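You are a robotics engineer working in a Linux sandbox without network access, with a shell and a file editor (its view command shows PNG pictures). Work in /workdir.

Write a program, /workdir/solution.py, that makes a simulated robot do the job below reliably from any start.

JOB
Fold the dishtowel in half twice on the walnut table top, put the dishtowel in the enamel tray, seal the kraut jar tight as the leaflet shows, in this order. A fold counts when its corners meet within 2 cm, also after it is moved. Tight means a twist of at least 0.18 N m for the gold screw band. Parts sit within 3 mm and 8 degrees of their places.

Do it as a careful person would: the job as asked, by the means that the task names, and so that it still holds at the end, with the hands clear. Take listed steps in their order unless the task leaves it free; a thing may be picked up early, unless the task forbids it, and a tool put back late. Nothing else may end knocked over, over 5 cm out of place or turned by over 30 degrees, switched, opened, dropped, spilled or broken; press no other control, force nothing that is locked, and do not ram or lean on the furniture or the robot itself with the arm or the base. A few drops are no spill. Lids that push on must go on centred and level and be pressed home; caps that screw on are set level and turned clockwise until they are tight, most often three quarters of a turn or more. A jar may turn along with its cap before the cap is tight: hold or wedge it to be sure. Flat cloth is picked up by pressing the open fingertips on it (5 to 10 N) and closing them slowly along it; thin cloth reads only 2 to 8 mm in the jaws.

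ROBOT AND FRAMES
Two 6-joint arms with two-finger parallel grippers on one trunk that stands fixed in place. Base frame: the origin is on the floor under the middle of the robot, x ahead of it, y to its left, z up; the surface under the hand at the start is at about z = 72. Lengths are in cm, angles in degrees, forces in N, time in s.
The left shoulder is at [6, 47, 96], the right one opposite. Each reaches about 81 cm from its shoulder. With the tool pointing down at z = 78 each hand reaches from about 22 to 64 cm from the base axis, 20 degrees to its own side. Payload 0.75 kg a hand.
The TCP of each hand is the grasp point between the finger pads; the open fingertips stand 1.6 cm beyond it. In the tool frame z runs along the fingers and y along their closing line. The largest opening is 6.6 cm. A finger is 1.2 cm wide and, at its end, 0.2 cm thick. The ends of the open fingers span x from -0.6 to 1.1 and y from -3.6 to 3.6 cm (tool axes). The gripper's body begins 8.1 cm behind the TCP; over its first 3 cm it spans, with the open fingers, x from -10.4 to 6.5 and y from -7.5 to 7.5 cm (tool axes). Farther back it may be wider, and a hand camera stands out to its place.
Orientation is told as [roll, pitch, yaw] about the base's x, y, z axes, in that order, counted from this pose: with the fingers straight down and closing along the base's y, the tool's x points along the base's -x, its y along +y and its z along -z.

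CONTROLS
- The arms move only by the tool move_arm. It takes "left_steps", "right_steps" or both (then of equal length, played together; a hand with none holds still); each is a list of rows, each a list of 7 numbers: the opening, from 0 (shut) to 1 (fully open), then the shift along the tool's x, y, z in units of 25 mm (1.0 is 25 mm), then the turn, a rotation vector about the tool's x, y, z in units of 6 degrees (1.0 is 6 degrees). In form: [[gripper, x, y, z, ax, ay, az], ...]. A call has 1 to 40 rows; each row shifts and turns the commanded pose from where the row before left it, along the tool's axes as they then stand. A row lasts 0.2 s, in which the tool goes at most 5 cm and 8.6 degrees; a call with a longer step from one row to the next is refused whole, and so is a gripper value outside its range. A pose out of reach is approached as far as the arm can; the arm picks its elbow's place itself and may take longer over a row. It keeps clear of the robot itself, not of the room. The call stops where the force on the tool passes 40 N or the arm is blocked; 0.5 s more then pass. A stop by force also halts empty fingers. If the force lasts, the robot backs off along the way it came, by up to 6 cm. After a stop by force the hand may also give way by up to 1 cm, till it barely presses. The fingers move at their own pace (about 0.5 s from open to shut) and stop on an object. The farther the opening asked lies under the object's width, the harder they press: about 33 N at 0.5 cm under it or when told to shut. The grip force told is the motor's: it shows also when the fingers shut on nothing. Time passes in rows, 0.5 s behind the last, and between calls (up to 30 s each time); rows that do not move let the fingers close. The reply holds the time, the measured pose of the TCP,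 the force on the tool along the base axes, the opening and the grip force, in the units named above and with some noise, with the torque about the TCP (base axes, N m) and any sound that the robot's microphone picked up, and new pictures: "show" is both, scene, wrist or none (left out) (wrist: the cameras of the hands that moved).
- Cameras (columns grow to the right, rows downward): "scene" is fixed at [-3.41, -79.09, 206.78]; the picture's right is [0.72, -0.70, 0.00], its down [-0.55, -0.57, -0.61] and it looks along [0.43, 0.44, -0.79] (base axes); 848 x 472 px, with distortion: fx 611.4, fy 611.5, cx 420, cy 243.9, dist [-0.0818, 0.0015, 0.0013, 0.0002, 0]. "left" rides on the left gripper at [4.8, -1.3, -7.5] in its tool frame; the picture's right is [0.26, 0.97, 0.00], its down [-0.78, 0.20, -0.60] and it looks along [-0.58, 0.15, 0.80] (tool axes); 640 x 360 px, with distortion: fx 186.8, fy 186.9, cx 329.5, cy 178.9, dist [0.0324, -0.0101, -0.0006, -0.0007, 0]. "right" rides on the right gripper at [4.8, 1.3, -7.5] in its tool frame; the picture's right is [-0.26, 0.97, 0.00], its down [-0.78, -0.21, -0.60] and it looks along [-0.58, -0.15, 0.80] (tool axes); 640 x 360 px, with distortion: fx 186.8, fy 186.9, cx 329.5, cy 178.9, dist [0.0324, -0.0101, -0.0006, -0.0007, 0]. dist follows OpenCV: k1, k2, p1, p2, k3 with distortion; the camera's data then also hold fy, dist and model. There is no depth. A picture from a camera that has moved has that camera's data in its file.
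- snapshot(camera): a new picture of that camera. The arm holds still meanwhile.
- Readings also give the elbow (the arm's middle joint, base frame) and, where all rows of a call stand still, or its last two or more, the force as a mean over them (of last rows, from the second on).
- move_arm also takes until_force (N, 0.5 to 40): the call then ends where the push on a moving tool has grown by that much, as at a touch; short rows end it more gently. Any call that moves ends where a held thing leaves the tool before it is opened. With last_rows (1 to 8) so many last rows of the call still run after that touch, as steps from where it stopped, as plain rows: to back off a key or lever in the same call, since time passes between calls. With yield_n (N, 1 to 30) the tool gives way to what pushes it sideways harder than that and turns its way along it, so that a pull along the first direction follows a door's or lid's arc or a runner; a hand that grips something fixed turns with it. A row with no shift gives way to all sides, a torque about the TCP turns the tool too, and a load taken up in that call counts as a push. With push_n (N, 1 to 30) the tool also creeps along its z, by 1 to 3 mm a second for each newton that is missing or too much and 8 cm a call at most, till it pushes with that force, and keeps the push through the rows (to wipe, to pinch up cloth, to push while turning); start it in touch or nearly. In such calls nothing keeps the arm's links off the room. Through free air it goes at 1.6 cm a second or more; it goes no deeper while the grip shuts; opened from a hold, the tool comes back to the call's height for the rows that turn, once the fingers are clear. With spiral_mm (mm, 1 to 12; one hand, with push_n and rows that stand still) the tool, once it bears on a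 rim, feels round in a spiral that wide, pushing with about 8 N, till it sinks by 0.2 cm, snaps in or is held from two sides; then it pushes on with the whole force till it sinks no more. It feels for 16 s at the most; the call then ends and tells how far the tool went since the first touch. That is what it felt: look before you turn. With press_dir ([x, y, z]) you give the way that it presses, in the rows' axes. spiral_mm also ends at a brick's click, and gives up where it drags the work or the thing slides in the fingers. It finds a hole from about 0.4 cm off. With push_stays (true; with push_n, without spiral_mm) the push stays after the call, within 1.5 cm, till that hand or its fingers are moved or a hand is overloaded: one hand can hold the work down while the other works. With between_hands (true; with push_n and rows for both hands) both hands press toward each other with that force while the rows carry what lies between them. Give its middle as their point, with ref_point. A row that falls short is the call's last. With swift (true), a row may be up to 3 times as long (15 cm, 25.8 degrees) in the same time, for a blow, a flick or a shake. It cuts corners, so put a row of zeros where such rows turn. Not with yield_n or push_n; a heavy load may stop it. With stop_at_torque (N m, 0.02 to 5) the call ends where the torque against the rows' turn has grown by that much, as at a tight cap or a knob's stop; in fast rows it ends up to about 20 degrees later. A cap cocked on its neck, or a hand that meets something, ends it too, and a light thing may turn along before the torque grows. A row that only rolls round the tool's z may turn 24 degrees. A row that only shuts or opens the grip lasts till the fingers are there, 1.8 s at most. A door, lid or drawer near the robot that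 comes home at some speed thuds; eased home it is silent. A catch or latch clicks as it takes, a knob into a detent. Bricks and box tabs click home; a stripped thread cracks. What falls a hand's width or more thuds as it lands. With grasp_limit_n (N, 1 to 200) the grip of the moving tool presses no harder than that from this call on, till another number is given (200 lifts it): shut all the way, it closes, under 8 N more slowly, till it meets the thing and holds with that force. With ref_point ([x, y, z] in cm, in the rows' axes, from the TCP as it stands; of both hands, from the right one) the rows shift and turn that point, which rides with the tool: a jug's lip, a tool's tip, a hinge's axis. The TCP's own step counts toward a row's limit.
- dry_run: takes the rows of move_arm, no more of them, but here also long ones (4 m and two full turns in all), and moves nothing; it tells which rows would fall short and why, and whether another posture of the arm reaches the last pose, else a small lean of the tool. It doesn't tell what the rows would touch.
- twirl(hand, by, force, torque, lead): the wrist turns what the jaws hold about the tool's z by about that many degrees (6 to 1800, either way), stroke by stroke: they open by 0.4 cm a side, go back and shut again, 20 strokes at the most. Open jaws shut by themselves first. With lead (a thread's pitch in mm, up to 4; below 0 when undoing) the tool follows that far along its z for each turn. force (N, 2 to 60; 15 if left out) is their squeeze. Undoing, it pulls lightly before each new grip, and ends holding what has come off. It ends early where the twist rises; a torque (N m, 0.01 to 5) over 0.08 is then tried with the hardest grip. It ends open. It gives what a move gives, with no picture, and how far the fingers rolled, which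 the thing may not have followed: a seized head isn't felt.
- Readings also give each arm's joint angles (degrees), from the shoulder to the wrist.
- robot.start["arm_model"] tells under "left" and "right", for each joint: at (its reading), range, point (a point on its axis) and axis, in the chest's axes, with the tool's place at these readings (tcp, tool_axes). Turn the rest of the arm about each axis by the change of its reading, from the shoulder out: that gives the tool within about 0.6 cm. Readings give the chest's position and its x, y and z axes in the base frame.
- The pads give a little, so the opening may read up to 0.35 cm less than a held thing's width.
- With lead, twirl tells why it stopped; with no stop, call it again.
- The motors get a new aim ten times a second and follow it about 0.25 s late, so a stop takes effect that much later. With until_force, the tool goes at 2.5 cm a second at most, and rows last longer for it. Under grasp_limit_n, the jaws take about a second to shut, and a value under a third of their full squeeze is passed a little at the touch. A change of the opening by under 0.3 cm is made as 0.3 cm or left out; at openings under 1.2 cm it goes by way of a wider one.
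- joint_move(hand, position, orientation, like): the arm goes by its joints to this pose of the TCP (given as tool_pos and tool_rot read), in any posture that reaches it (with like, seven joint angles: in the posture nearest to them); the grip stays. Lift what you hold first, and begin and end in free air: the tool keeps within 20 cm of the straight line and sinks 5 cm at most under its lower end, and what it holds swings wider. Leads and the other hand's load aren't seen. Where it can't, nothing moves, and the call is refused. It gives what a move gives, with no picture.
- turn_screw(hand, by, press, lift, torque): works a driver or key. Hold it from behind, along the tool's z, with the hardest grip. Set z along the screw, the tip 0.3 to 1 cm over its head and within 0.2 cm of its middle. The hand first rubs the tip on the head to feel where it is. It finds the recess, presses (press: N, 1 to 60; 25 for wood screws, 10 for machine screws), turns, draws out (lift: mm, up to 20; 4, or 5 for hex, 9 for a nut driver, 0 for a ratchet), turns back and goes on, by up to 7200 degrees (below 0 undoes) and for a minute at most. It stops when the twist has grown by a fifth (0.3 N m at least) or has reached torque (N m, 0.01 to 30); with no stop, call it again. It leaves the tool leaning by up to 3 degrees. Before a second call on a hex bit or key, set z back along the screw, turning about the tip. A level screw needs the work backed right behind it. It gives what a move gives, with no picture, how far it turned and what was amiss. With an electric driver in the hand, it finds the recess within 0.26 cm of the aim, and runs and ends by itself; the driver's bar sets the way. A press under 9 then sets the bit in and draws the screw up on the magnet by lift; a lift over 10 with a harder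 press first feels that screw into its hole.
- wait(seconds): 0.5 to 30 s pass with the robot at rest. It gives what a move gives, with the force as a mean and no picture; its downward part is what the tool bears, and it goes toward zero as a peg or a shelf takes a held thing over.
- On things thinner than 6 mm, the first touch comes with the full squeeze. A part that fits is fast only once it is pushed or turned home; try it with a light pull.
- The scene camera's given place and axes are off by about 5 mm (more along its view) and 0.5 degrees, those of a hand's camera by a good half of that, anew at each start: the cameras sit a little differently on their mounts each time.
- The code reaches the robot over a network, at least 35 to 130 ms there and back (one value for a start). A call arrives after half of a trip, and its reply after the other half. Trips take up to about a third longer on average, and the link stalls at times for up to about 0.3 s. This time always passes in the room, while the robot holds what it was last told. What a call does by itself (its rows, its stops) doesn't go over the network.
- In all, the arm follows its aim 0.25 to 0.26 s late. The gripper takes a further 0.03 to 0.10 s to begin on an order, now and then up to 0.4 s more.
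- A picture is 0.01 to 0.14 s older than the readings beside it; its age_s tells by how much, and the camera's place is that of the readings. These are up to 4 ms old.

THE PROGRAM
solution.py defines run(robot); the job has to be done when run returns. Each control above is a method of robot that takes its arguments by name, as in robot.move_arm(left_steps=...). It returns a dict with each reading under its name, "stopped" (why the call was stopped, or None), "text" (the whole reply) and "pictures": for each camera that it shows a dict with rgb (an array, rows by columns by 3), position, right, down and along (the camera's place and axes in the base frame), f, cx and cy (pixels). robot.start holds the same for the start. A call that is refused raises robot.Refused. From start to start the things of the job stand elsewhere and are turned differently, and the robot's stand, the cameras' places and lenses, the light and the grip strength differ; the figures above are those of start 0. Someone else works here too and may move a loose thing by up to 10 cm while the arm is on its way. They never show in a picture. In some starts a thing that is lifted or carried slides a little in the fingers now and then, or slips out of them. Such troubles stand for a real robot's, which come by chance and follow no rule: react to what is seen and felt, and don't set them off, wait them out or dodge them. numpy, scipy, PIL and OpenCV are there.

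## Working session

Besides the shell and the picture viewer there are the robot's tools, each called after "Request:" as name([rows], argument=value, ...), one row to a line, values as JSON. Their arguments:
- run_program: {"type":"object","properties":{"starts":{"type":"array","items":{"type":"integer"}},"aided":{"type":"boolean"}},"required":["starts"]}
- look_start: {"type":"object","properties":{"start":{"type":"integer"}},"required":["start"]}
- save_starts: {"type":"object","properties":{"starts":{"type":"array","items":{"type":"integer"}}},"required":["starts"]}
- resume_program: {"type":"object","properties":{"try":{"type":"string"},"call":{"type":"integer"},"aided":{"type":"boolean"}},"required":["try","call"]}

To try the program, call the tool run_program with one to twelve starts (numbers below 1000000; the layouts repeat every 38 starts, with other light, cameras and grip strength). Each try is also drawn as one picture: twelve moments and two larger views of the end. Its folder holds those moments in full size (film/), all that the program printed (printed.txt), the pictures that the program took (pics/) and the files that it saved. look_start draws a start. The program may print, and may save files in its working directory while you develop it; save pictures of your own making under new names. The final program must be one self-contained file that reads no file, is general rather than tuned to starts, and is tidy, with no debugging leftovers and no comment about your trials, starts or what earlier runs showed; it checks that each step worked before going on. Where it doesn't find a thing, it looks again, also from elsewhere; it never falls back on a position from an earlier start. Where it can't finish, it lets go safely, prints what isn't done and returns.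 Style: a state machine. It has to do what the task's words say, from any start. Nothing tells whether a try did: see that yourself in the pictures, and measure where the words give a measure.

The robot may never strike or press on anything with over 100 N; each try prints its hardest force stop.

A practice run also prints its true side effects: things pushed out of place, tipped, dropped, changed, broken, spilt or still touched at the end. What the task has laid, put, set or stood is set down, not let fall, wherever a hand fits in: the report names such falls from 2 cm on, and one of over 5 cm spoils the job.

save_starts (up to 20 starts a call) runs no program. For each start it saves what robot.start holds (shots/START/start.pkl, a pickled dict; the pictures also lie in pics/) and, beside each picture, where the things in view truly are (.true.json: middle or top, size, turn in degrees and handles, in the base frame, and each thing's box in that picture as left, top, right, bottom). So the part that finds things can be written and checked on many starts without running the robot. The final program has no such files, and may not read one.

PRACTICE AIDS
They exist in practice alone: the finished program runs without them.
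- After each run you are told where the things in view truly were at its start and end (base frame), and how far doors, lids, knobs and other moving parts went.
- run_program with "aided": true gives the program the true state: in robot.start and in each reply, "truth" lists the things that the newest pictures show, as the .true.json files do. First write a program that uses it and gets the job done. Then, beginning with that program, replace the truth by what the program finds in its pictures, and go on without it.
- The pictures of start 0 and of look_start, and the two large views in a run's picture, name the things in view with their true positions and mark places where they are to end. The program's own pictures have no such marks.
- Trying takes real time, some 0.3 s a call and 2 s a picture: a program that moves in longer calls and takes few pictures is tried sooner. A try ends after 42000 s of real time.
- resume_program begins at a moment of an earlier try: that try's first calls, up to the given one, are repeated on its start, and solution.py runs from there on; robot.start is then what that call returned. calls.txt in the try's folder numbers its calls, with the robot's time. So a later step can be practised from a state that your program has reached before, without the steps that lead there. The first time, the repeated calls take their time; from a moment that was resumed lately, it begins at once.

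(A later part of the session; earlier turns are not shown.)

```bash
cd /workdir; cat src/a_base.py src/c_rig.py; cat dev/t1.py; cat dev/harness.py
```

```text
"""Fold a dishtowel twice, lay it in the tray, and seal the kraut jar with its airlock lid.

Lengths are in cm and angles in degrees. A pose is a pair (position, axes as columns).
"""
import functools
import itertools

import cv2
import numpy as np
from scipy import ndimage, optimize, sparse

X, Y, UP = np.eye(3)
TABLE = 72.0
FINGER = 1.6        # from the TCP to the fingertips
JAWS = 6.6          # largest opening
JOINTS = [0, 1, 3, 4, 5, 6]
POINTING_DOWN = np.diag([-1.0, 1.0, -1.0])
FINGER_SECTIONS = np.array([        # corners of a finger's cross sections, from its inner face
    [[-half, 0, z], [half, 0, z], [half, thick, z], [-half, thick, z]]
    for z, half, thick in ((1.6, 0.62, 0.25), (0, 0.9, 0.8), (-2.8, 1.5, 2.2), (-3.8, 2.2, 4.0), (-8, 2.4, 4.3))])


class Trouble(Exception):
    """A step did not work."""


# ---------------------------------------------------------------- geometry

def norm(v):
    return np.linalg.norm(v, axis=-1)


def unit(v):
    v = np.asarray(v, float)
    return v / np.maximum(norm(v), 1e-12)[..., None]


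def turn(vector):
    """Rotation matrix of a rotation vector."""
    return cv2.Rodrigues(np.radians(np.asarray(vector, float)))[0]


def turn_of(matrix):
    """Rotation vector of a rotation matrix."""
    half = (matrix - matrix.T)[[2, 0, 1], [1, 2, 0]] / 2
    cosine = (np.trace(matrix) - 1) / 2
    if cosine < -0.99:
        return np.degrees(cv2.Rodrigues(np.ascontiguousarray(matrix))[0].ravel())
    return unit(half) * np.degrees(np.arctan2(norm(half), cosine))


def angle(a, b):
    return np.degrees(np.arccos(np.clip(np.sum(unit(a) * unit(b), -1), -1, 1)))


def swing(a, b):
    """The smallest rotation that takes direction a to direction b."""
    return turn(unit(np.cross(a, b) + 1e-9 * Y) * angle(a, b))


def bearing(v):
    return np.degrees(np.arctan2(v[1], v[0]))


def toward(heading):
    return turn(UP * heading) @ X


def wrap(degrees, period=360):
    return (degrees + period / 2) % period - period / 2


def at_height(point, z):
    return np.array([point[0], point[1], z], float)


def tool_axes(heading, tilt=0.0, roll=0.0):
    """Fingers down with the camera behind them, then tipped forward along the heading."""
    return turn(UP * heading) @ turn(-Y * tilt) @ turn(X * roll) @ POINTING_DOWN


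def grid(low, high, step, z):
    """Points over a rectangle of the plane at height z, x along the rows and y along the columns."""
    xs, ys = (np.arange(low[k], high[k], step) for k in (0, 1))
    return np.stack(np.meshgrid(xs, ys, [z], indexing="ij"), -1)[:, :, 0]


def box_distance(beyond):
    """Signed distance from a box, given how far points lie beyond its faces."""
    return norm(np.maximum(beyond, 0)) + np.minimum(beyond.max(-1), 0)


def raised(pose, height):
    return pose[0] + UP * height, pose[1]


def cross_matrix(v):
    return np.cross(np.eye(3), v[..., None, :])


# ---------------------------------------------------------------- arms

class Arm:
    """Kinematics of one arm, with its calibration and an estimate of its joints' friction.

    A joint moves only once its command leads it by more than its friction holds. The lead
    needed is the middle of that dead band plus or minus its half width; both are tracked.
    """

    STIFFNESS = np.array([300.0, 300, 300, 60, 60, 60])     # N cm per degree
    HALF_BAND = np.array([0.16, 0.0, 0.45, 0.18, 0.25, 0.16])
    FINE_GAIN = np.array([4.0, 22, 6, 2, 2.5, 1.5])         # lead per degree still to go

    def __init__(self, name, reading):
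        self.name = name
        model = reading["arm_model"][name]
        chest = np.round(reading["chest position"], 1)
        self.home = np.array(model["at"])[JOINTS]
        self.limits = np.array(model["range"])[JOINTS]
        self.pivots = np.array(model["point"])[JOINTS] + chest
        self.hinges = unit(np.array(model["axis"])[JOINTS])
        self.tool = np.array(model["tcp"]) + chest, turn(turn_of(np.array(model["tool_axes"]).T))
        self.shoulder = self.pivots[1]
        self.hand = np.sign(self.hinges[0, 2])          # the arms are mirror images
        self.wrist_length = norm(self.tool[0] - self.pivots[4])
        self.span = norm(self.pivots[2] - self.shoulder) + norm(self.pivots[4] - self.pivots[2])
        self.offsets, self.sag, self.white = np.zeros(6), np.zeros(6), np.ones(3)
        self.band = np.zeros((6, 2))
        self.band_doubt = np.tile(np.diag([0.5, 0.04]) ** 2, (6, 1, 1))
        self.read(reading)
        self.opening = self.width
        self.forget_command()
        camera = reading["pictures"][name]
        position, axes = self.command
        self.mount = (axes.T @ (camera["position"] - position), axes.T @ camera_axes(camera))

    def forward(self, q):
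        """Tool pose and Jacobian (per degree) for joint angles q."""
        axes, shift, hinges, pivots = np.eye(3), np.zeros(3), [], []
        for hinge, pivot, change in zip(self.hinges, self.pivots, q - self.home):
            hinges.append(axes @ hinge)
            pivots.append(axes @ pivot + shift)
            step = turn(hinge * change)
            shift = shift + axes @ (pivot - step @ pivot)
            axes = axes @ step
        position, hinges = axes @ self.tool[0] + shift, np.array(hinges)
        levers = np.radians(np.cross(hinges, position - np.array(pivots)))
        return position, axes @ self.tool[1], np.vstack([levers.T, hinges.T])

    def inverse(self, position, axes, q):
        for _ in range(60):
            p, r, jacobian = self.forward(q)
            error = np.r_[position - p, turn_of(axes @ r.T)]
            if np.abs(error).max() < 1e-3:
                break
            step = np.linalg.solve(jacobian.T @ jacobian + 1e-5 * np.eye(6), jacobian.T @ error)
            q = q + step * min(1, 15 / np.abs(step).max())
        return q

    def levers(self, q):
        """Lever of the hand's weight about each joint."""
        _, axes, jacobian = self.forward(q)
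        return -np.degrees(jacobian[2]) + np.cross(jacobian[3:].T, 11 * axes[:, 2])[:, 2]

    def true_pose(self, q):
        return self.forward(q + self.offsets + self.sag * self.levers(q))[:2]

    def joints_for(self, position, axes, near=None):
        """Joint readings at which the tool truly has this pose."""
        if near is None:
            near = np.array([0.0, 15, 90, 0, 70, 0])
            near[0] = self.hand * bearing(position - self.wrist_length * axes[:, 2] - self.shoulder)
            upright = swing(axes[:, 2], -UP) @ axes
            near[5] = wrap(near[0] - self.hand * bearing(-upright[:, 0]))
        q = self.inverse(position, axes, near + self.offsets) - self.offsets
        return q - self.sag * self.levers(q)

    def stretch(self, position, axes):
        """How much the arm lacks of being straight."""
        return self.span - norm(position - self.wrist_length * axes[:, 2] - self.shoulder)

    def reaches(self, position, axes, spare=2.5):
        if self.stretch(position, axes) < spare:
            return False
        q = self.joints_for(position, axes)
        return bool(np.all((q > self.limits[:, 0] + 4) & (q < self.limits[:, 1] - 4)) and abs(q[3]) < 110 and q[4] > 18
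                    and norm(self.true_pose(q)[0] - position) < 0.1)

    @property
    def pose(self):
        return self.true_pose(self.q)

    def camera_pose(self, q):
        position, axes = self.true_pose(q)
        return position + axes @ self.mount[0], axes @ self.mount[1]

    def read(self, reading):
        """Take the joint angles, refined by the tool's pose, whose position has finer digits."""
        roll, pitch, yaw = reading[self.name + "_tool_rot"]
        q = np.array(reading[self.name + "_joint angles"])[JOINTS]
        position, axes, jacobian = self.forward(q)
        error = np.r_[reading[self.name + "_tool_pos"] - position, turn_of(tool_axes(yaw, -pitch, roll) @ axes.T)]
        weighted = jacobian.T * [25, 25, 25, 1, 1, 1]
        self.q = q + np.linalg.solve(weighted @ jacobian + np.eye(6), weighted @ error)
        self.width = reading[self.name + "_gripper_width"]
        self.force = np.array(reading.get(self.name + "_mean force", reading[self.name + "_wrist_force"]))
        self.torque = np.array(reading[self.name + "_wrist_torque"])

    def forget_command(self):
        """The robot has made the measured pose its commanded one."""
        self.aim = self.q.copy()
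        self.command = self.forward(self.aim)[:2]
        self.goal, self.push = self.pose, np.zeros(3)
        self.band[:, 0] = 0
        self.band_doubt[:, 0, :] = self.band_doubt[:, :, 0] = 0
        self.band_doubt[:, 0, 0] = 0.3 ** 2

    def dead_band(self, q):
        load = max(self.levers(q)[1], 10)
        middle = self.band[:, 0] + [0, 0.4 - 0.026 * load, 0.05, 0, -0.05, 0]
        half = self.band[:, 1] + self.HALF_BAND + [0, 0.026 * load, 0, 0, 0, 0]
        return middle, np.maximum(half, 0.03)

    def learn_friction(self, before):
        """Kalman update of the dead bands after a move through free air."""
        middle, half = self.dead_band(self.q)
        travel = min(norm(self.q - before), 40)
        self.band_doubt += np.diag([0.04 + 0.008 * travel, 0.001 * travel]) ** 2
        for j in np.flatnonzero(np.abs(self.stroke) > 0.25):
            row = np.array([1, np.sign(self.stroke[j])])
            surprise = self.farthest[j] - self.q[j] - row[1] * half[j] - middle[j]
            gain = self.band_doubt[j] @ row / (row @ self.band_doubt[j] @ row + 0.08 ** 2)
            self.band[j] += gain * surprise
            self.band_doubt[j] -= np.outer(gain, row @ self.band_doubt[j])
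        self.band[:, 0] += 0.5 * (np.abs(self.stroke) <= 0.25) * np.clip(self.wanted - self.q, -0.15, 0.15)

    def error(self):
        """How far the fingers are from their goal."""
        (p0, r0), (p1, r1) = self.pose, self.goal
        return norm(p1 - p0) + 2 * np.radians(norm(turn_of(r0.T @ r1)))

    def split_turn(self, pose):
        """The turn from the goal to a pose, as a swing and a spin that the wrist's range allows."""
        whole, spin = self.goal[1].T @ pose[1], 0.0
        if norm(turn_of(whole)) > (45 if abs(self.q[5]) < 125 else 8):
            spin = self.hand * (self.joints_for(*pose)[5] - self.joints_for(*self.goal)[5])
        return turn_of(whole @ turn(-UP * spin)), spin

    def turn_to(self, pose):
        rest, spin = self.split_turn(pose)
        return norm(rest + UP * spin)

    def path(self, pose, count):
        """Poses on the straight way from the goal to a pose, which becomes the goal."""
        (p0, r0), (p1, r1) = self.goal, pose
        rest, spin = self.split_turn(pose)
        self.goal = np.array(p1, float), r1
        return [(p0 + (p1 - p0) * t, r0 @ turn(rest * t) @ turn(UP * spin * t))
                for t in np.arange(1, count + 1) / count]

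    def row_toward(self, aim, opening):
        """The longest allowed row toward these joint angles."""
        self.aim = aim
        position, axes, _ = self.forward(aim)
        shift = self.command[1].T @ (position - self.command[0])
        spin = turn_of(self.command[1].T @ axes)
        share = 1 / max(1, norm(shift) / 4.9, norm(spin) / 8.5)
        self.arrived = share == 1
        self.command = self.command[0] + self.command[1] @ shift * share, self.command[1] @ turn(spin * share)
        return [float(np.clip(opening / JAWS, 0, 1)), *(shift * share / 2.5).tolist(), *(spin * share / 6).tolist()]

    def rows(self, poses, openings, pushes):
        """Rows that lead each joint by its friction, and by what makes the tool push as asked."""
        rows, q = [], self.q
        self.wanted, self.stroke = self.q, np.zeros(6)
        for pose, opening, push in zip(poses, openings, pushes):
            q = self.joints_for(*pose, q)
            step = q - self.wanted
            self.stroke = np.where(step * self.stroke < -1e-4, 0, self.stroke) + step
            self.wanted = q
            middle, half = self.dead_band(q)
            lead = middle + half * np.tanh(self.FINE_GAIN * self.stroke / half)
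            lead += np.degrees(self.forward(q)[2][:3].T @ push) / self.STIFFNESS
            rows.append(self.row_toward(q + lead, opening))
        while not self.arrived:
            rows.append(self.row_toward(self.aim, self.opening))
        self.farthest = self.aim
        return rows

    def stirring_rows(self, point, shift, radius, phase):
        """Rows that shift a point of the tool and swing it out and back in a level spiral.

        The motion comes mostly from the wrist, so that the big joints keep pressing down.
        """
        position, _, jacobian = self.forward(self.q)
        ease = np.array([0.3, 0, 0.1, 1, 1, 0])
        motion = jacobian[:3] + np.radians(np.cross(jacobian[3:].T, point - position)).T
        joints = ease[:, None] * np.linalg.pinv(motion * ease)
        centre = self.aim + joints @ shift
        offsets = [radius * np.sin(np.pi * step / 18) ** 0.6 * toward(phase + 55 * step) for step in range(1, 18)]
        return [self.row_toward(centre + joints @ offset, self.opening) for offset in offsets + [np.zeros(3)]]

    def rolling_rows(self, degrees, pace):
        """Rows that turn the last joint alone, clockwise as seen from behind the hand."""
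        count, spin = int(np.ceil(abs(degrees) / pace)), turn(UP * degrees)
        self.command, self.goal = (self.command[0], self.command[1] @ spin), (self.goal[0], self.goal[1] @ spin)
        self.aim = self.inverse(*self.command, self.aim + np.eye(6)[5] * self.hand * degrees)
        return [[float(self.opening / JAWS), 0, 0, 0, 0, 0, float(degrees / count / 6)]] * count

    def resting_row(self):
        """A row that takes the lead off the joints, which would else creep on."""
        return self.row_toward(self.wanted + self.dead_band(self.wanted)[0], self.opening)


# ---------------------------------------------------------------- moving

class Rig:
    """The robot, moved in true poses."""

    def __init__(self, robot):
        self.robot = robot
        self.left, self.right = self.arms = [Arm(name, robot.start) for name in ("left", "right")]
        self.stopped = None

    def call(self, control, **arguments):
        reply = getattr(self.robot, control)(**arguments)
        if "left_tool_pos" in reply:
            for arm in self.arms:
                arm.read(reply)
        return reply

    def look(self, arm):
        return View(self.call("snapshot", camera=arm.name)["pictures"][arm.name], arm)

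    def move(self, plans, speed=14.0, free=True, still=0, may_stop=False, **options):
        """Lead each arm in plans through its list of poses, all in step. Returns the reply.

        A pose may carry two more items: the opening to arrive with, and the force to push with.
        With free set the hands are taken to touch nothing, so that their lag tells of friction.
        """
        tracks = {arm: ([], [], []) for arm in plans}
        for stage in zip(*plans.values()):
            stage = [(way[:2], arm.opening if len(way) < 3 or way[2] is None else way[2], way[3] if len(way) > 3 else 0 * UP)
                     for arm, way in zip(plans, stage)]
            count = int(np.ceil(max(max(norm(pose[0] - arm.goal[0]) / (0.2 * speed), norm(push - arm.push) / 4,
                                        arm.turn_to(pose) / min(6.5, 0.5 * speed + 1), 1)
                                    for arm, (pose, _, push) in zip(plans, stage))))
            for arm, (pose, opening, push) in zip(plans, stage):
                poses, openings, pushes = tracks[arm]
                poses.extend(arm.path(pose, count))
                openings.extend(np.linspace(arm.opening, opening, count + 1)[1:])
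                pushes.extend(np.linspace(arm.push, push, count + 1)[1:])
                arm.opening, arm.push = opening, push
        before = {arm: arm.q for arm in plans}
        rows = {arm: arm.rows(*track) for arm, track in tracks.items()}
        total = max(map(len, rows.values())) + still
        for arm, listed in rows.items():
            listed.extend([[listed[-1][0]] + [0] * 6] * (total - len(listed)))
            if free and still:
                listed.append(arm.resting_row())
        total += bool(free and still)
        show = options.pop("show", None)
        for part in np.array_split(np.arange(total), -(-total // 40)):
            if show and part[-1] == total - 1:
                options["show"] = show
            reply = self.play({arm: [listed[i] for i in part] for arm, listed in rows.items()}, **options)
            if self.stopped:
                break
        if free and not self.stopped:
            for arm in plans:
                arm.learn_friction(before[arm])
        if self.stopped and not may_stop:
            raise Trouble("a move was cut short: " + self.stopped)
        return reply

    def move_and_look(self, plans, **options):
        pictures = self.move(plans, still=1, show="wrist", **options)["pictures"]
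        return [View(pictures[arm.name], arm) for arm in plans]

    def play(self, rows, **options):
        """Play ready-made rows for some arms."""
        reply = self.call("move_arm", **{arm.name + "_steps": listed for arm, listed in rows.items()}, **options)
        self.stopped = reply["stopped"] or next((key for key in reply if "out of reach" in key), None)
        if self.stopped:
            for arm in rows:
                arm.forget_command()
        return reply

    def grip(self, arms, *openings, **options):
        """Take the fingers through these openings while the hands stay as they are."""
        for arm in arms:
            arm.opening = openings[-1]
        return self.play({arm: [[float(opening / JAWS)] + [0] * 6 for opening in openings] for arm in arms}, **options)

    def roll(self, arm, degrees, pace=20, **options):
        return self.play({arm: arm.rolling_rows(degrees, pace)}, **options)

    def settle(self, arms, within=0.05, tries=6):
        """Correct the hands until they are at their goals. Returns the largest error left."""
        for attempt in range(tries + 1):
            errors = [arm.error() for arm in arms]
            off = [arm for arm, error in zip(arms, errors) if error > within]
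            if not off or attempt == tries:
                return max(errors)
            self.move({arm: [arm.goal] for arm in off}, still=1)


CALIBRATION_POSES = [       # of the left hand: x, y, z, heading, tilt, roll
    (33, 16, 98, -25, 15, 0), (38, 15, 91, -40, 15, 10), (46, 16, 89, -50, 5, -10), (48, 20, 90, -10, 5, -14),
    (42, 22, 95, 0, 25, 0), (32, 24, 91, 15, 10, 14), (29, 34, 97, 5, 28, 0), (32, 42, 90, -15, 5, -14),
    (38, 48, 96, -30, 25, 8), (48, 46, 90, -65, 8, 14), (52, 38, 92, -40, 15, -8), (46, 36, 102, -5, 25, 0),
    (44, 32, 90, 35, 5, 0), (38, 28, 100, -20, 5, 0),
]


def survey(rig):
    """Take both hand cameras round the table and return their views."""
    views = []
    for x, y, z, heading, tilt, roll in CALIBRATION_POSES:
        views += rig.move_and_look({arm: [(np.array([x, side * y, z]), tool_axes(side * heading, tilt, side * roll), JAWS)]
                                    for arm, side in ((rig.left, 1), (rig.right, -1))})
    return views
def corners(): return np.array(TAP.T['dishtowel']['own_corners'])
def spread():
    C=corners(); return np.round([norm(C[i]-C[j]) for i,j in((0,3),(1,2),(0,1),(3,2),(0,2),(1,3))],1)
def note(f,tag,views=None):
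    p=f.patch; C=corners(); H=np.array(TAP.T['dishtowel']['corners']); m=(C[0]+C[3])/2
    TAP.kept.append((len(TAP.log)-1,tag,(p.middle,p.heading,p.length,p.breadth),C,H))
    if tag=='flat': return log(tag,'err',(p.middle-C.mean(0))[:2],round(p.heading-bearing(C[0]-C[1]+C[3]-C[2]),1),round(p.length,1),round(p.breadth,1))
    if tag=='fitted': return log(tag,p.middle[:2],round(p.heading),round(p.length,1),round(p.breadth,1),'corners at',np.array([(C.mean(0)-p.middle)@p.along,(C.mean(0)-p.middle)@p.across]),H.tolist())
    if tag in('laid','pinned','slid','gripped'): return log(tag,spread()[:2],' '.join(f"c{i}({(C[i]-p.middle)@p.along:+.1f},{(C[i]-p.middle)@p.across:+.1f},{C[i,2]-72:.1f})" for i in(0,3,2,1)))
    log(tag,'REL',' '.join(f"c{i}({(C[i]-m)@p.along:+.1f},{(C[i]-m)@p.across:+.1f})" for i in(0,3,2,1)),'max',spread().max(),'z',(C[[0,3,2,1],2]-72).round(1).tolist(),'top',TAP.T['dishtowel']['top_z'],'m',m[:2].round(1).tolist(),'w',TAP.rig.right.width)
def true_left(f,c,hd):
    C=corners(); t=level(C[0]+C[3])/2+.65*toward(hd); log('left corner err',round((c-t)@toward(hd),2),round((c-t)@toward(hd+90),2),'heading',round(hd,1)); return c if c.any() else t
def true_scene(scene):
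    T=TAP.T; scene.near_edge=T[NAMES['table']]['top'][0]-34.5
    for k in ['jar']+PARTS:
        if t:=T.get(NAMES[k]):
            b=Body(k,np.zeros(3),turn(UP*t['yaw']*1.7)@turn(X*t['tilt']*(t['tilt']>5))@UP); scene.bodies[k]=b.moved(np.array(t['centre'])-b.middle).resting(t['foot_top_z'][0] if t['tilt']<30 else 72)
    if t:=T.get(NAMES['board']): scene.boxes['board']=Box(at_height(t.get('centre',t.get('top')),72),(19.4,8.4,2),turn(UP*(t['yaw']+90)))
def tolerant(name,fallback,cls=Folder):
    real=getattr(cls,name)
    def f(s,*a):
        try: return real(s,*a)
        except Trouble as e: log('PERCEPTION',name,e); return fallback(s,*a)
    setattr(cls,name,f)
tolerant('left_end',lambda s,v,g:(np.zeros(3),g.heading))
tolerant('fitted',lambda s,*a:s,Patch)
#     slide roll, slide depth, inset, pitch, carry, flip, rise
PLAN={0:(40,2.4,7,0,'rim',-1,0),2:(40,1.8,7,0,'low',1,0),3:(33,2.4,7,0,'low',1,1.5),4:(40,2.4,6,0,'low',1,1.5),5:(33,1.8,7,12,'rim',1,1.5),6:(45,2.4,7,0,'low',1,0),
      7:(40,2.4,7.5,0,'floor',-1,0),8:(45,1.8,6.5,0,'rim',-1,1.5),11:(40,2.4,7,0,'floor',-1,1.5),13:(40,2.4,7,0,'low',1,1.5),14:(40,2.4,7,12,'rim',1,0),44:(40,1.8,6,0,'rim',-1,0)}
KEYS='SLIDE_ROLL SLIDE_DEPTH INSET PITCH CARRY FLIP RISE'.split()
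def experiment(tap):
    if START in PLAN: globals().update(zip(KEYS,PLAN[START])); log(PLAN[START])
    rig=new_rig(tap); scene,_=cached_calibration(rig); true_scene(scene); h=Handler(rig,scene); f=Folder(h); tap.f=f
    C=corners(); f.patch=Patch(C.mean(0),bearing(C[0]-C[1]+C[3]-C[2]),LENGTH,WIDTH)
    for k,b in list(scene.bodies.items()):
        if box_distance(np.abs([(b.middle-f.patch.middle)@f.patch.along,(b.middle-f.patch.middle)@f.patch.across])-[20.1,14.9])<b.radius-.3: log('on towel',k); del scene.bodies[k]
    for a in rig.arms: f.park(a)
    f.fold_once(); f.fold_again(); f.carry()


# ================================================================ DEV HARNESS
import os, pickle, time, traceback
np.set_printoptions(precision=2, suppress=True, linewidth=200)
START = int(os.getcwd().split("start")[-1].split("_")[0]) if "start" in os.getcwd() else -1
LOGF = open('log.txt', 'w') if START >= 0 else None
NAMES=dict(weight='stoneware pickle weight',gasket='orange jar gasket',lid='white airlock lid',band='gold screw band',bung='black rubber bung',chamber='clear airlock chamber',bell='green airlock bell',cap='red airlock cap',jar='kraut jar',board='airlock parts board',tray='enamel tray',towel='dishtowel',leaflet='kraut jar leaflet',table='walnut table top')
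class Tap:
    def __init__(s, r): s.r = r; s.start = r.start; s.Refused = r.Refused; s.log = [('start', {}, r.start, None)]; s.last = r.start; s.T = {}; s.rig = None; s.up(r.start); s.kept = []
    def up(s, r):
        for t in r.get('truth') or []: s.T[t['name']] = t
    def __getattr__(s, n):
        def f(**k):
            r = getattr(s.r, n)(**k); s.up(r)
            s.log.append((n, k, r, [(a.aim.copy(), a.goal, a.band.copy()) for a in s.rig.arms] if s.rig else None))
            if 'time_s' in r: s.last = r
            if r.get('stopped'): log('   STOP', r['stopped'][:150])
            for key in r:
                if 'out of reach' in key: log('   SHORT', key[:10], str(r[key])[:200])
                if any(w in key for w in ('sound', 'heard', 'click', 'microphone')): log('   SOUND', key, r[key])
            return r
        return f
TAP = None
def log(*a):
    if LOGF: print(f"[{len(TAP.log)-1} t{TAP.last['time_s']:.0f}]" if TAP else '', *a, file=LOGF, flush=True)
def describe(b):
    t = TAP.T.get(NAMES.get(b.name))
    return f"{b.name} {b.middle.round(1)} lean {b.lean:.0f} m{b.merit:.2f}" + (f" err {b.middle - t['centre']} T{t['tilt']}" if t else '')
def true_offset(n):
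    t, j = TAP.T.get(NAMES[n]), TAP.T.get('kraut jar')
    return t and j and f"{np.subtract(t['centre'], j['centre'])[:2]} z{t['foot_top_z'][0] - 72:.1f} T{t['tilt']}"
def keep(sealer, views, base):
    h = sealer.handler
    TAP.kept.append((len(TAP.log) - 1, sealer.part, base.name, [(v.arm.name, v.eye.copy()) for v in views], {n: (b.foot, b.axis) for n, b in h.scene.bodies.items()}, h.load and (h.held().foot, h.held().axis)))
def cached_calibration(rig, force=False):
    f = f'/workdir/dev/cal/{START}.v2'
    if os.path.exists(f) and not force:
        cal, features, tray = pickle.load(open(f, 'rb')); views = []
        for a, c in zip(rig.arms, cal): a.offsets, a.sag, a.mount, a.white = c
    else:
        views = survey(rig); features = calibrate(rig.arms, views)
        for a in rig.arms: balance_white(a, views)
        s = Scene(); s.add_tray(views); tray = s.boxes['tray']; tray = tray.middle, tray.half * 2, tray.axes
        pickle.dump(([(a.offsets, a.sag, a.mount, a.white) for a in rig.arms], features, tray), open(f, 'wb'))
    pickle.dump([(a.offsets, a.sag, a.mount) for a in rig.arms], open('cal.pkl', 'wb'))
    for a in rig.arms: a.goal = a.pose
    scene = Scene(); scene.boxes |= find_leaflet(features); scene.boxes['tray'] = Tray(*tray)
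    return scene, views
def run(robot):
    global TAP
    TAP = Tap(robot)
    try: experiment(TAP)
    except Exception: log(traceback.format_exc()); print(traceback.format_exc()[-80:])
    finally: pickle.dump(TAP.log, open('log.pkl', 'wb')); pickle.dump(TAP.kept, open('kept.pkl', 'wb'))
def new_rig(tap):
    tap.rig = Rig(tap); return tap.rig
```

```bash
cd /workdir; cat src/e_scene.py src/f_hand.py
```

```text
# ---------------------------------------------------------------- the scene

HAND_BOXES = (      # rail, camera stand, camera and wrist, by opposite corners in the tool's frame
    ((-3, -8, -11.5), (3, 8, -7.7)), ((-10.9, -2.6, -13), (-3, 2.6, -8)),
    ((3, -3.2, -10.5), (6.7, 3.2, -6.4)), ((-3.5, -3.5, -23), (3.5, 3.5, -17)))
PARTS_AREA = (18, 0), (82, 66)
SURE = 0.45     # merit from which a body counts as seen


@functools.cache
def hand_points(opening):
    """Points on the hand in the tool's frame, and the gap that each has to keep."""
    body = []
    for low, high in HAND_BOXES:
        ticks = [np.linspace(a, b, int((b - a) / 2) + 2) for a, b in zip(low, high)]
        points = np.stack(np.meshgrid(*ticks), -1).reshape(-1, 3)
        body.append(points[np.any((points == low) | (points == high), 1)])
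    finger = np.vstack([np.linspace(a, b, 4, endpoint=False) for a, b in zip(FINGER_SECTIONS, FINGER_SECTIONS[1:])])
    finger = np.concatenate([finger, (finger + np.roll(finger, 1, 1)) / 2]).reshape(-1, 3) + Y * opening / 2
    points = np.vstack([finger, finger * [1, -1, 1]] + body)
    return points, np.interp(points[:, 2], [-6, FINGER], [0.8, 0.15])


class Box:
    def __init__(self, middle, size, axes=np.eye(3)):
        self.middle, self.half, self.axes = np.array(middle, float), np.array(size) / 2, axes

    def size(self):
        return norm(self.half)

    def distance(self, points):
        return box_distance(np.abs((points - self.middle) @ self.axes) - self.half)


class Tray(Box):
    def distance(self, points):
        hollow = Box(self.middle + UP * 10.3, (2 * self.half[0] - 1.8, 2 * self.half[1] - 1.8, 20), self.axes)
        return np.maximum(super().distance(points), -hollow.distance(points))


def find_rectangle(views, material, size, z, area):
    """Middle, axes and contrast of the patch of a material that is most like a rectangle of this size."""
    points = grid(*area, 0.5, z)
    likeness = from_above(views, points, material)[0]
    span = np.ceil(np.hypot(*size) / 2) + 3
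    offsets, found = grid((-span, -span), (span + 0.1, span + 0.1), 0.5, 0), []
    for heading in range(-90, 90, 2):
        beyond = (np.abs(offsets @ turn(UP * heading))[..., :2] - np.divide(size, 2)).max(-1)
        weights = np.clip(-2 * beyond, -1, 1) * np.exp(-np.abs(beyond) / 3) * (beyond < 3)
        weights /= np.where(weights > 0, weights.clip(0).sum(), (-weights).clip(0).sum())
        contrast = cv2.filter2D(likeness, -1, weights, borderType=cv2.BORDER_CONSTANT)
        found.append((points.reshape(-1, 3)[contrast.argmax()], turn(UP * heading), contrast.max()))
    return max(found, key=lambda rectangle: rectangle[2])


def find_leaflet(features):
    """Boxes round the leaning leaflet and its foot, from the features that lie in its plane."""
    points = features[np.all((features > (52, -50, TABLE + 2)) & (features < (98, 50, TABLE + 27)), 1)]
    if len(points) < 12:
        raise Trouble("the leaflet is not to be seen")
    a, b, c = points[np.random.default_rng(0).integers(len(points), size=(3, 400))]
    normals = unit(np.cross(b - a, c - a))
    near = np.abs(normals @ points.T - np.sum(normals * a, 1)[:, None]) < 0.5
    points = points[near[np.argmax(near.sum(1) * (np.abs(normals[:, 0]) > 0.7))]]
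    normal = np.linalg.svd(points - points.mean(0))[2][2]
    axes = turn(UP * bearing(normal * np.sign(normal[0])))
    sheet = axes @ turn(Y * 30)
    edges = np.percentile(points @ sheet[:, 1], (1, 99))
    middle = sheet @ [np.median(points @ sheet[:, 0]), edges.mean(), 0]
    middle += sheet[:, 2] * (TABLE + 13.5 - middle[2]) / sheet[2, 2]
    width = 44 + abs(edges[1] - edges[0] - 40)
    return {"leaflet": Box(middle, (1.5, width, 32), sheet),
            "leaflet foot": Box(at_height(middle + 2 * axes[:, 0], TABLE), (21, width, 2), axes)}


class Scene:
    """Where the things are."""

    def __init__(self):
        self.bodies = {}
        self.boxes = {"trunk": Box((0, 0, 41), (35, 200, 83))}

    def others(self):
        return list(self.bodies.values())

    def gaps(self, points, without=()):
        """How far each point is from the nearest thing."""
        middle, gaps = points.mean(0), np.full(len(points), 12.0)
        span = norm(points - middle).max() + 4
        for name, thing in (self.bodies | self.boxes).items():
            if name not in without and norm(thing.middle - middle) < span + thing.size():
                gaps = np.minimum(gaps, thing.distance(points))
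        return gaps

    def room(self, pose, opening, without=(), load=None):
        """The room that a hand and its load have to spare at a pose."""
        points, needs = hand_points(round(opening, 1))
        points = points @ pose[1].T + pose[0]
        if (over_table := np.min(points[:, 2] - TABLE - needs + needs.min())) < 0:
            return over_table
        room = np.min(self.gaps(points, without) - needs)
        return min(room, self.gaps(load.carried(pose).hull(), without).min()) if load else room

    def search(self, name, views, area=PARTS_AREA, least=SURE - 0.15):
        """Look for a body in an area of the table and note it if it is there. Returns whether it is."""
        others = [body for body in self.others() if body.name != name]
        fits = [identify(name, spot, views, others) for spot in likely_spots(name, views, *area, 3)]
        for fit in fits:
            fit.merit -= 0.3 * any(body.distance(fit.middle) < 0 and body.merit > fit.merit for body in others)
        best = max(fits, key=lambda fit: fit.merit, default=None)
        if best and best.merit > least:
            self.bodies[name] = best
            return True
        return False

    def add_board(self, views):
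        middle, axes, contrast = find_rectangle(views, "board", (19, 8), TABLE + 1, PARTS_AREA)
        if contrast < 0.15:
            raise Trouble("the parts board is not to be seen")
        gasket = self.bodies.get("gasket")
        along = axes[:, 0] * (np.sign((gasket.foot - middle) @ axes[:, 0]) if gasket else 1)
        for name, shift, size in (("board", 0, (19.4, 8.4, 2)), ("peg", 6, (4.2, 4.2, 5.2)),
                                  ("bung holder", -0.7, (2.2, 2.2, 4)), ("chamber holder", -6.3, (2.8, 2.8, 6))):
            self.boxes[name] = Box(at_height(middle + shift * along, TABLE), size, axes)

    def add_tray(self, views):
        middle, axes, contrast = find_rectangle(views, "lid", (27, 22), TABLE + 2.5, ((20, -72), (84, -8)))
        if contrast < 0.08:
            raise Trouble("the tray is not to be seen")
        self.boxes["tray"] = Tray(at_height(middle, TABLE), (27, 22, 5), axes)

    def mind_hand(self, pose):
        """Count the hand that holds still among the things."""
        for k, (low, high) in enumerate(HAND_BOXES + (((-2, -5.5, -8), (2, 5.5, FINGER)),)):
            self.boxes[f"hand {k}"] = Box(pose[0] + pose[1] @ np.add(low, high) / 2, np.subtract(high, low) + 1, pose[1])


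# ---------------------------------------------------------------- handling the round things

GRIPS = {       # radius, the stretch of the body's height that the fingertips may take, and the force
    "jar": (2.55, 10.2, 11.2, 200), "weight": (0.475, 0.95, 2.0, 20), "gasket": (2.55, 0.13, 0.4, 14),
    "lid": (1.19, 1.1, 2.0, 20), "band": (2.88, 0.5, 1.5, 200), "bung": (1.1, 1.15, 1.6, 12),
    "chamber": (1.6, 2.0, 3.6, 16), "bell": (0.95, 2.2, 2.7, 10), "cap": (1.9, 0.4, 1.2, 14),
}
OVERVIEW = ((33, 18), (31, 36), (35, 53), (52, 53), (66, 47), (49, 35), (64, 28), (50, 16))


def grip_opening(name):
    return min(2 * GRIPS[name][0] + 1.4, JAWS)


def nominal_load(name, slant):
    """A body in the frame of a tool that grips it at this angle to its axis."""
    _, low, high, _ = GRIPS[name]
    axis = UP @ tool_axes(0, slant)
    height = (low + high) / 2 + ((high - low) / 2 - 0.62 * abs(axis[0])) * axis[2]
    beyond = (UP - axis * axis[2]) * 0.55 / max(abs(axis[0]), 0.5)
    return Body(name, FINGER * UP - beyond - axis * height, axis)


def bringing(load, target, axes):
    """The tool pose, turned as little as can be from these axes, that has its load at a target."""
    axes = swing(axes @ load.axis, target.axis) @ axes
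    return target.foot - axes @ load.foot, axes


class Handler:
    """Moves the hands among the things, and the round things with the left hand."""

    def __init__(self, rig, scene):
        self.rig, self.scene, self.arm = rig, scene, rig.left
        self.load = None        # the body in the left hand, in the tool's frame

    def load_of(self, arm):
        return self.load if arm is self.arm else None

    def plan_for(self, arm):
        self.scene.mind_hand(next(other for other in self.rig.arms if other is not arm).goal)

    def hopping(self, way, margins, openings, load):
        """The poses of a way, raised where they would have less room than the margins."""
        lifts, steps = np.zeros(len(way)), np.arange(len(way))
        for k in steps:
            while lifts[k] < 20:
                lack = margins[k] - min(self.scene.room(raised(way[k], lifts[k]), width, load=load) for width in openings)
                if lack <= 0:
                    break
                lifts[k] += max(lack, 0.5)
        lifts = np.max(lifts - 2.0 * np.maximum(np.abs(steps - steps[:, None]) - 1, 0), 1)
        return [raised(step, lift) for step, lift in zip(way, lifts)]

    def travel(self, arm, pose, opening=None, look=False):
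        """Take a hand to a pose, over whatever is in the way."""
        self.plan_for(arm)
        start, opening = arm.goal, arm.opening if opening is None else opening
        load = self.load_of(arm)
        count = int(max(norm(pose[0] - start[0]) / 2.7, arm.turn_to(pose) / 6.4)) + 1
        way, arm.goal = [start] + arm.path(pose, count), start
        margins = [min(1.5, *(norm(p[:2] - end[:2]) / 2 + norm(turn_of(axes.T @ r)) / 12 - 0.3 for end, axes in (start, pose)))
                   for p, r in way]
        way = self.hopping(way, margins, [arm.width] if load else [arm.width, opening], load)
        for position, axes in way[1:-1]:
            position -= unit(at_height(position - arm.shoulder, 0)) * max(0, 3 - arm.stretch(position, axes))
        way = way[int(way[0][0][2] == start[0][2]):] + [pose] * int(way[-1][0][2] > pose[0][2] + 0.01)
        plans = {arm: [(*step, opening) for step in way]}
        return self.rig.move_and_look(plans, speed=20)[0] if look else self.rig.move(plans, speed=20, still=1)

    def viewpoint(self, arm, spot, distance, steep, heading):
        """A pose that sees a spot, as near as can be to this angle from the vertical and this heading."""
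        self.plan_for(arm)
        sight = unit((1.8, 0, FINGER) - arm.mount[0])
        options = itertools.product(range(-180, 180, 15), range(-45, 46, 15), (0, 4, 8))
        for spin, lean, more in sorted(options, key=lambda o: abs(o[0]) / 4 + abs(o[1]) + 4 * o[2]):
            axes = tool_axes(heading + spin, steep + lean - angle(sight, UP))
            pose = spot - axes @ (arm.mount[0] + sight * (distance + more)), axes
            if arm.stretch(*pose) > 4 and self.scene.room(pose, JAWS, load=self.load_of(arm)) > 1.5 and arm.reaches(*pose):
                return pose
        raise Trouble("there is no way to look at " + str(spot.round()))

    def look_at(self, arm, *sight):
        return self.travel(arm, self.viewpoint(arm, *sight), None if self.load_of(arm) else JAWS, look=True)

    def overview(self):
        return [self.look_at(self.arm, np.array([x, y, TABLE]), 27, 5, 100 if x > 45 else 60) for x, y in OVERVIEW]

    def inspect(self, name):
        """Look at a body from close by, and search for it if it is not where it was."""
        last = self.scene.bodies.get(name)
        for distance, span in ((16, 2), (25, 14)) * bool(last):
            heading = bearing(last.middle - self.arm.shoulder)
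            views = [self.look_at(self.arm, last.middle, distance, 22, heading + spin) for spin in (60, -15)]
            if self.scene.search(name, views, (last.middle - span - 6, last.middle + span + 6), SURE):
                return self.scene.bodies[name]
        self.scene.bodies.pop(name, None)
        if self.scene.search(name, self.overview()):
            raise Trouble(f"the {name} is somewhere else")
        raise Trouble(f"the {name} is not to be found")

    def strain(self, load, pose):
        """By how much the arm is too straight: there its friction reads as a force that stops it."""
        return max(0, (11 if load.name == "jar" else 5.5) - self.arm.stretch(*pose))

    def best_pose(self, load, target, heading, without=()):
        """A roomy and reachable tool pose that has a load at a target, near a heading; or None."""
        self.plan_for(self.arm)
        frame = turn(UP * bearing(target.axis)) @ turn(Y * target.lean)
        opening, options = grip_opening(load.name), []
        for spin in range(0, 360, 12):
            pose = bringing(load, target, frame @ tool_axes(spin) @ swing(load.axis, -UP))
            if angle(pose[1][:, 2], -UP) < 62 and abs(pose[1][2, 1]) < 0.3 and self.arm.stretch(*pose) > 2.5:
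                room = min(self.scene.room(raised(pose, lift), opening, (load.name, *without)) for lift in (0, 4))
                cost = abs(wrap(bearing(np.cross(pose[1][:, 1], UP)) - heading)) / 90 - 3 * min(room, 0.6)
                cost += self.strain(load, pose) / 4
                options += [(cost, pose)] * bool(room > 0)
        return next((pose for _, pose in sorted(options, key=lambda option: option[0])
                     if self.arm.reaches(*pose) and self.arm.reaches(*raised(pose, 4))), None)

    def grasps(self, body, limit=180, without=("peg",)):
        """Ways to pick a body up, as pairs of the load that it makes and the tool's pose; the best first."""
        found = []
        for slant in sorted({*range(-180, 181, 10), -15, -5, 5, 15}):
            if abs(slant) <= limit and abs(abs(slant) - body.lean) <= 50:
                load = nominal_load(body.name, slant)
                if pose := self.best_pose(load, body, bearing(body.middle - self.arm.shoulder) + 30, without):
                    found.append((abs(slant) + 7 * self.strain(load, pose), load, pose))
        return [grasp[1:] for grasp in sorted(found, key=lambda grasp: grasp[0])]

    def pick(self, load, pose):
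        """Pick a body up and hold it just clear of where it was."""
        rig, arm, name = self.rig, self.arm, load.name
        body, (radius, _, _, force) = self.scene.bodies[name], GRIPS[name]
        hover = body.hull()[:, 2].max() + 1.2 - (pose[0] + FINGER * pose[1][:, 2])[2]
        view = self.travel(arm, raised(pose, hover), grip_opening(name), look=True)
        others, slack = self.scene.others(), (1, 1, 0.08) + ((1, 1, 5) if 12 < body.lean < 168 else (0.1, 0.1, 0.1))
        body = body.aligned([view], others, 0.8).fitted([view], others, slack)
        log('low look', describe(body)) #DEV
        if body.merit < SURE - 0.3 * (name == "jar"):
            raise Trouble(f"the {name} is no longer there")
        pose = bringing(load, body, pose[1])
        rig.move({arm: [raised(pose, hover - 0.6)]}, speed=6, still=1)
        rig.settle([arm], 0.15, 2)
        rig.move({arm: [pose]}, speed=5, still=1)
        rig.settle([arm], 0.08, 3)
        load = body.seen_from(arm.pose)
        log('at grasp', round(arm.error(), 2), load.foot, arm.force) #DEV
        rig.grip([arm], 0, 0, grasp_limit_n=force)
        log('gripped', arm.width) #DEV
        if not radius < arm.width < 2 * radius + 0.3:
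            self.release(name)
            raise Trouble(f"the {name} is not in the fingers")
        self.load = load.moved(-Y * load.middle[1])
        del self.scene.bodies[name]

    def held(self):
        return self.load.carried(self.arm.pose)

    def measure_load(self, views, base=()):
        """Fit the load to the views; it may have slid in the fingers."""
        name, frame, others = self.load.name, self.arm.pose[1], self.scene.others()
        fit = self.held().fitted(views, others, (0.1, 0.1, 0.1, 0.5, 1.5, 0.5), (3, 2, 2, 1.5, 1.5), frame)
        if fit.merit < 0.75:
            guesses = [self.held().moved(0, turn(frame[:, 1] * lean)).aligned(views, others, 1.0, frame[:, [0, 2, 1]])
                       for lean in (0, -8, 8, -18, 18)]
            slid = max(guesses, key=lambda guess: guess.merit).fitted(views, others, (0.5, 0.1, 0.5, 1, 8, 1), frame=frame)
            fit = slid if slid.merit > fit.merit + 0.06 else fit
        self.load = fit.seen_from(self.arm.pose)
        log('load', self.load.foot, self.load.axis, 'merit', round(fit.merit, 2), 'w', self.arm.width, describe(fit)) #DEV
        if self.arm.width < GRIPS[name][0]:
            raise Trouble(f"the {name} has slipped out")

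    def release(self, name, gap=1.2):
        """Open the fingers and draw the hand up."""
        opening = min(max(self.arm.width, 2 * GRIPS[name][0]) + gap, JAWS)
        if self.load:
            self.scene.bodies[name], self.load = self.held(), None
        self.rig.grip([self.arm], opening, opening)
        self.rig.move({self.arm: [raised(self.arm.pose, 1.0)]}, speed=4, free=False)
        self.rig.move({self.arm: [raised(self.arm.goal, 3.5)]}, speed=8, still=1)

    def free_spots(self, name, avoid):
        """Places on the table within easy reach and away from a point, the best first."""
        spots = grid((self.scene.near_edge + 4, 12), (58, 56), 2.0, TABLE + 0.5).reshape(-1, 3)
        gaps = self.scene.gaps(spots, (name,))
        reach, last = norm((spots - self.arm.shoulder)[:, :2]), self.scene.bodies[name].middle
        cost = 0.05 * norm(spots - last) + np.maximum(7 - gaps, 0) + 0.3 * np.maximum(np.abs(reach - 42) - 7, 0)
        cost += 0.6 * np.maximum(16 - norm(spots - avoid), 0)
        return spots[np.argsort(cost)[:9:3]]

    def relay(self, body, leans, avoid):
        """Put a body down at a handier place, with the first of these leans that can be had."""
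        grasps, spots = self.grasps(body), self.free_spots(body.name, avoid)
        for lean, (load, pose), spot, spin in itertools.product(leans, grasps, spots, (0, 180, 90, -90)):
            heading = bearing(spot - self.arm.shoulder)
            target = Body(body.name, spot, turn(np.cross(UP, toward(heading + spin)) * lean) @ UP).resting(TABLE)
            if (lean or not spin) and abs(angle(load.axis, -UP) - lean) < 50 and (down := self.best_pose(load, target, heading)):
                self.pick(load, pose)
                return self.put_down(target, down[1])
        raise Trouble(f"there is no way to move the {body.name}")

    def lift(self):
        self.measure_load(self.rig.move_and_look({self.arm: [raised(self.arm.goal, 1.8)]}, speed=5))

    def put_down(self, target, axes):
        self.lift()
        self.measure_load([self.travel(self.arm, raised(bringing(self.load, target, axes), 1.5), look=True)])
        pose = bringing(self.load, target, axes)
        self.rig.move({self.arm: [raised(pose, 0.3)]}, speed=5, still=1)
        self.rig.settle([self.arm], 0.1, 2)
        self.rig.move({self.arm: [(*raised(pose, -0.1), None, -UP)]}, speed=3, free=False, still=1)
        self.release(target.name)

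    def jar_route(self):
        """Points along a way among the things to a place where both hands can work at the jar."""
        jar = self.scene.bodies["jar"]
        points = grid((self.scene.near_edge + 6, -8), (78, 50), 1.0, TABLE + 1.2)
        index, points = np.arange(points[..., 0].size).reshape(points.shape[:2]), points.reshape(-1, 3)
        gaps = self.scene.gaps(points, ("jar",)) - jar.radius
        reach = norm((points - self.arm.shoulder)[:, :2])
        toll = np.interp(gaps, (0.3, 0.7, 2), (40, 6, 1)) + np.interp(reach, (58, 70, 74), (0, 2, 200))
        a, b = np.hstack([[index[:-1, 1:-1].ravel(), np.roll(index, (-i, -j), (0, 1))[:-1, 1:-1].ravel()]
                          for i, j in ((0, 1), (1, 0), (1, 1), (1, -1))])
        graph = sparse.csr_matrix(((toll[a] + toll[b]) / 2 * norm(points[a] - points[b]), (a, b)), (len(points),) * 2)
        way, previous = sparse.csgraph.dijkstra(graph, False, norm(points - jar.foot).argmin(), True)
        cost = (0.03 * way + np.maximum(reach - 49, 0) ** 2 / 4 + np.maximum(8 - gaps, 0) ** 2 / 3 + 0.3 * np.maximum(points[:, 0] - 46, 0)
                + 0.5 * np.maximum(norm((points - self.rig.right.shoulder)[:, :2]) - 72, 0))
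        route = [cost.argmin()]
        while previous[route[0]] >= 0:
            route.insert(0, previous[route[0]])
        return ndimage.uniform_filter1d(np.vstack([jar.foot, points[route]]), 3, 0, mode="nearest")

    def move_jar(self):
        rig, arm, jar = self.rig, self.arm, self.inspect("jar")
        route = self.jar_route()
        for name in PARTS:
            if name in self.scene.bodies and norm((self.scene.bodies[name].middle - route[-1])[:2]) < 11 and name != "gasket":
                self.relay(self.inspect(name), (0, 90), route[-1])
        route = self.jar_route()
        log('route', route[0], route[-1], len(route)) #DEV
        for load, pose in self.grasps(jar, 50):
            way = [bringing(load, Body("jar", at_height(point, jar.foot[2])), pose[1]) for point in route[::-2][::-1]]
            if all(arm.reaches(*raised(step, 4)) and self.scene.room(step, JAWS, ("jar",)) > 0.5 for step in way):
                break
        else:
            raise Trouble("there is no way to move the jar")
        self.pick(load, pose)
        down = at_height(way[-1][0], arm.goal[0][2]), arm.goal[1]
        way = [(at_height(position, down[0][2] + 0.7), down[1]) for position, _ in [arm.goal] + way]
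        way = [(*step, None, 6 * UP) for step in self.hopping(way, [0.4] * len(way), [arm.width], self.load)]
        log('jar lifts', max(w[0][2] for w in way) - down[0][2]) #DEV
        rig.move({arm: way[:1]}, speed=3, free=False, still=1)
        log('jar up', arm.pose[0] - arm.goal[0]) #DEV
        rig.move({arm: way[1:]}, speed=9, free=False, still=1)
        log('jar there', arm.pose[0] - arm.goal[0], arm.width, arm.force) #DEV
        rig.move({arm: [(*down, None, -UP)]}, speed=2, free=False, still=2)
        self.release("jar")
```

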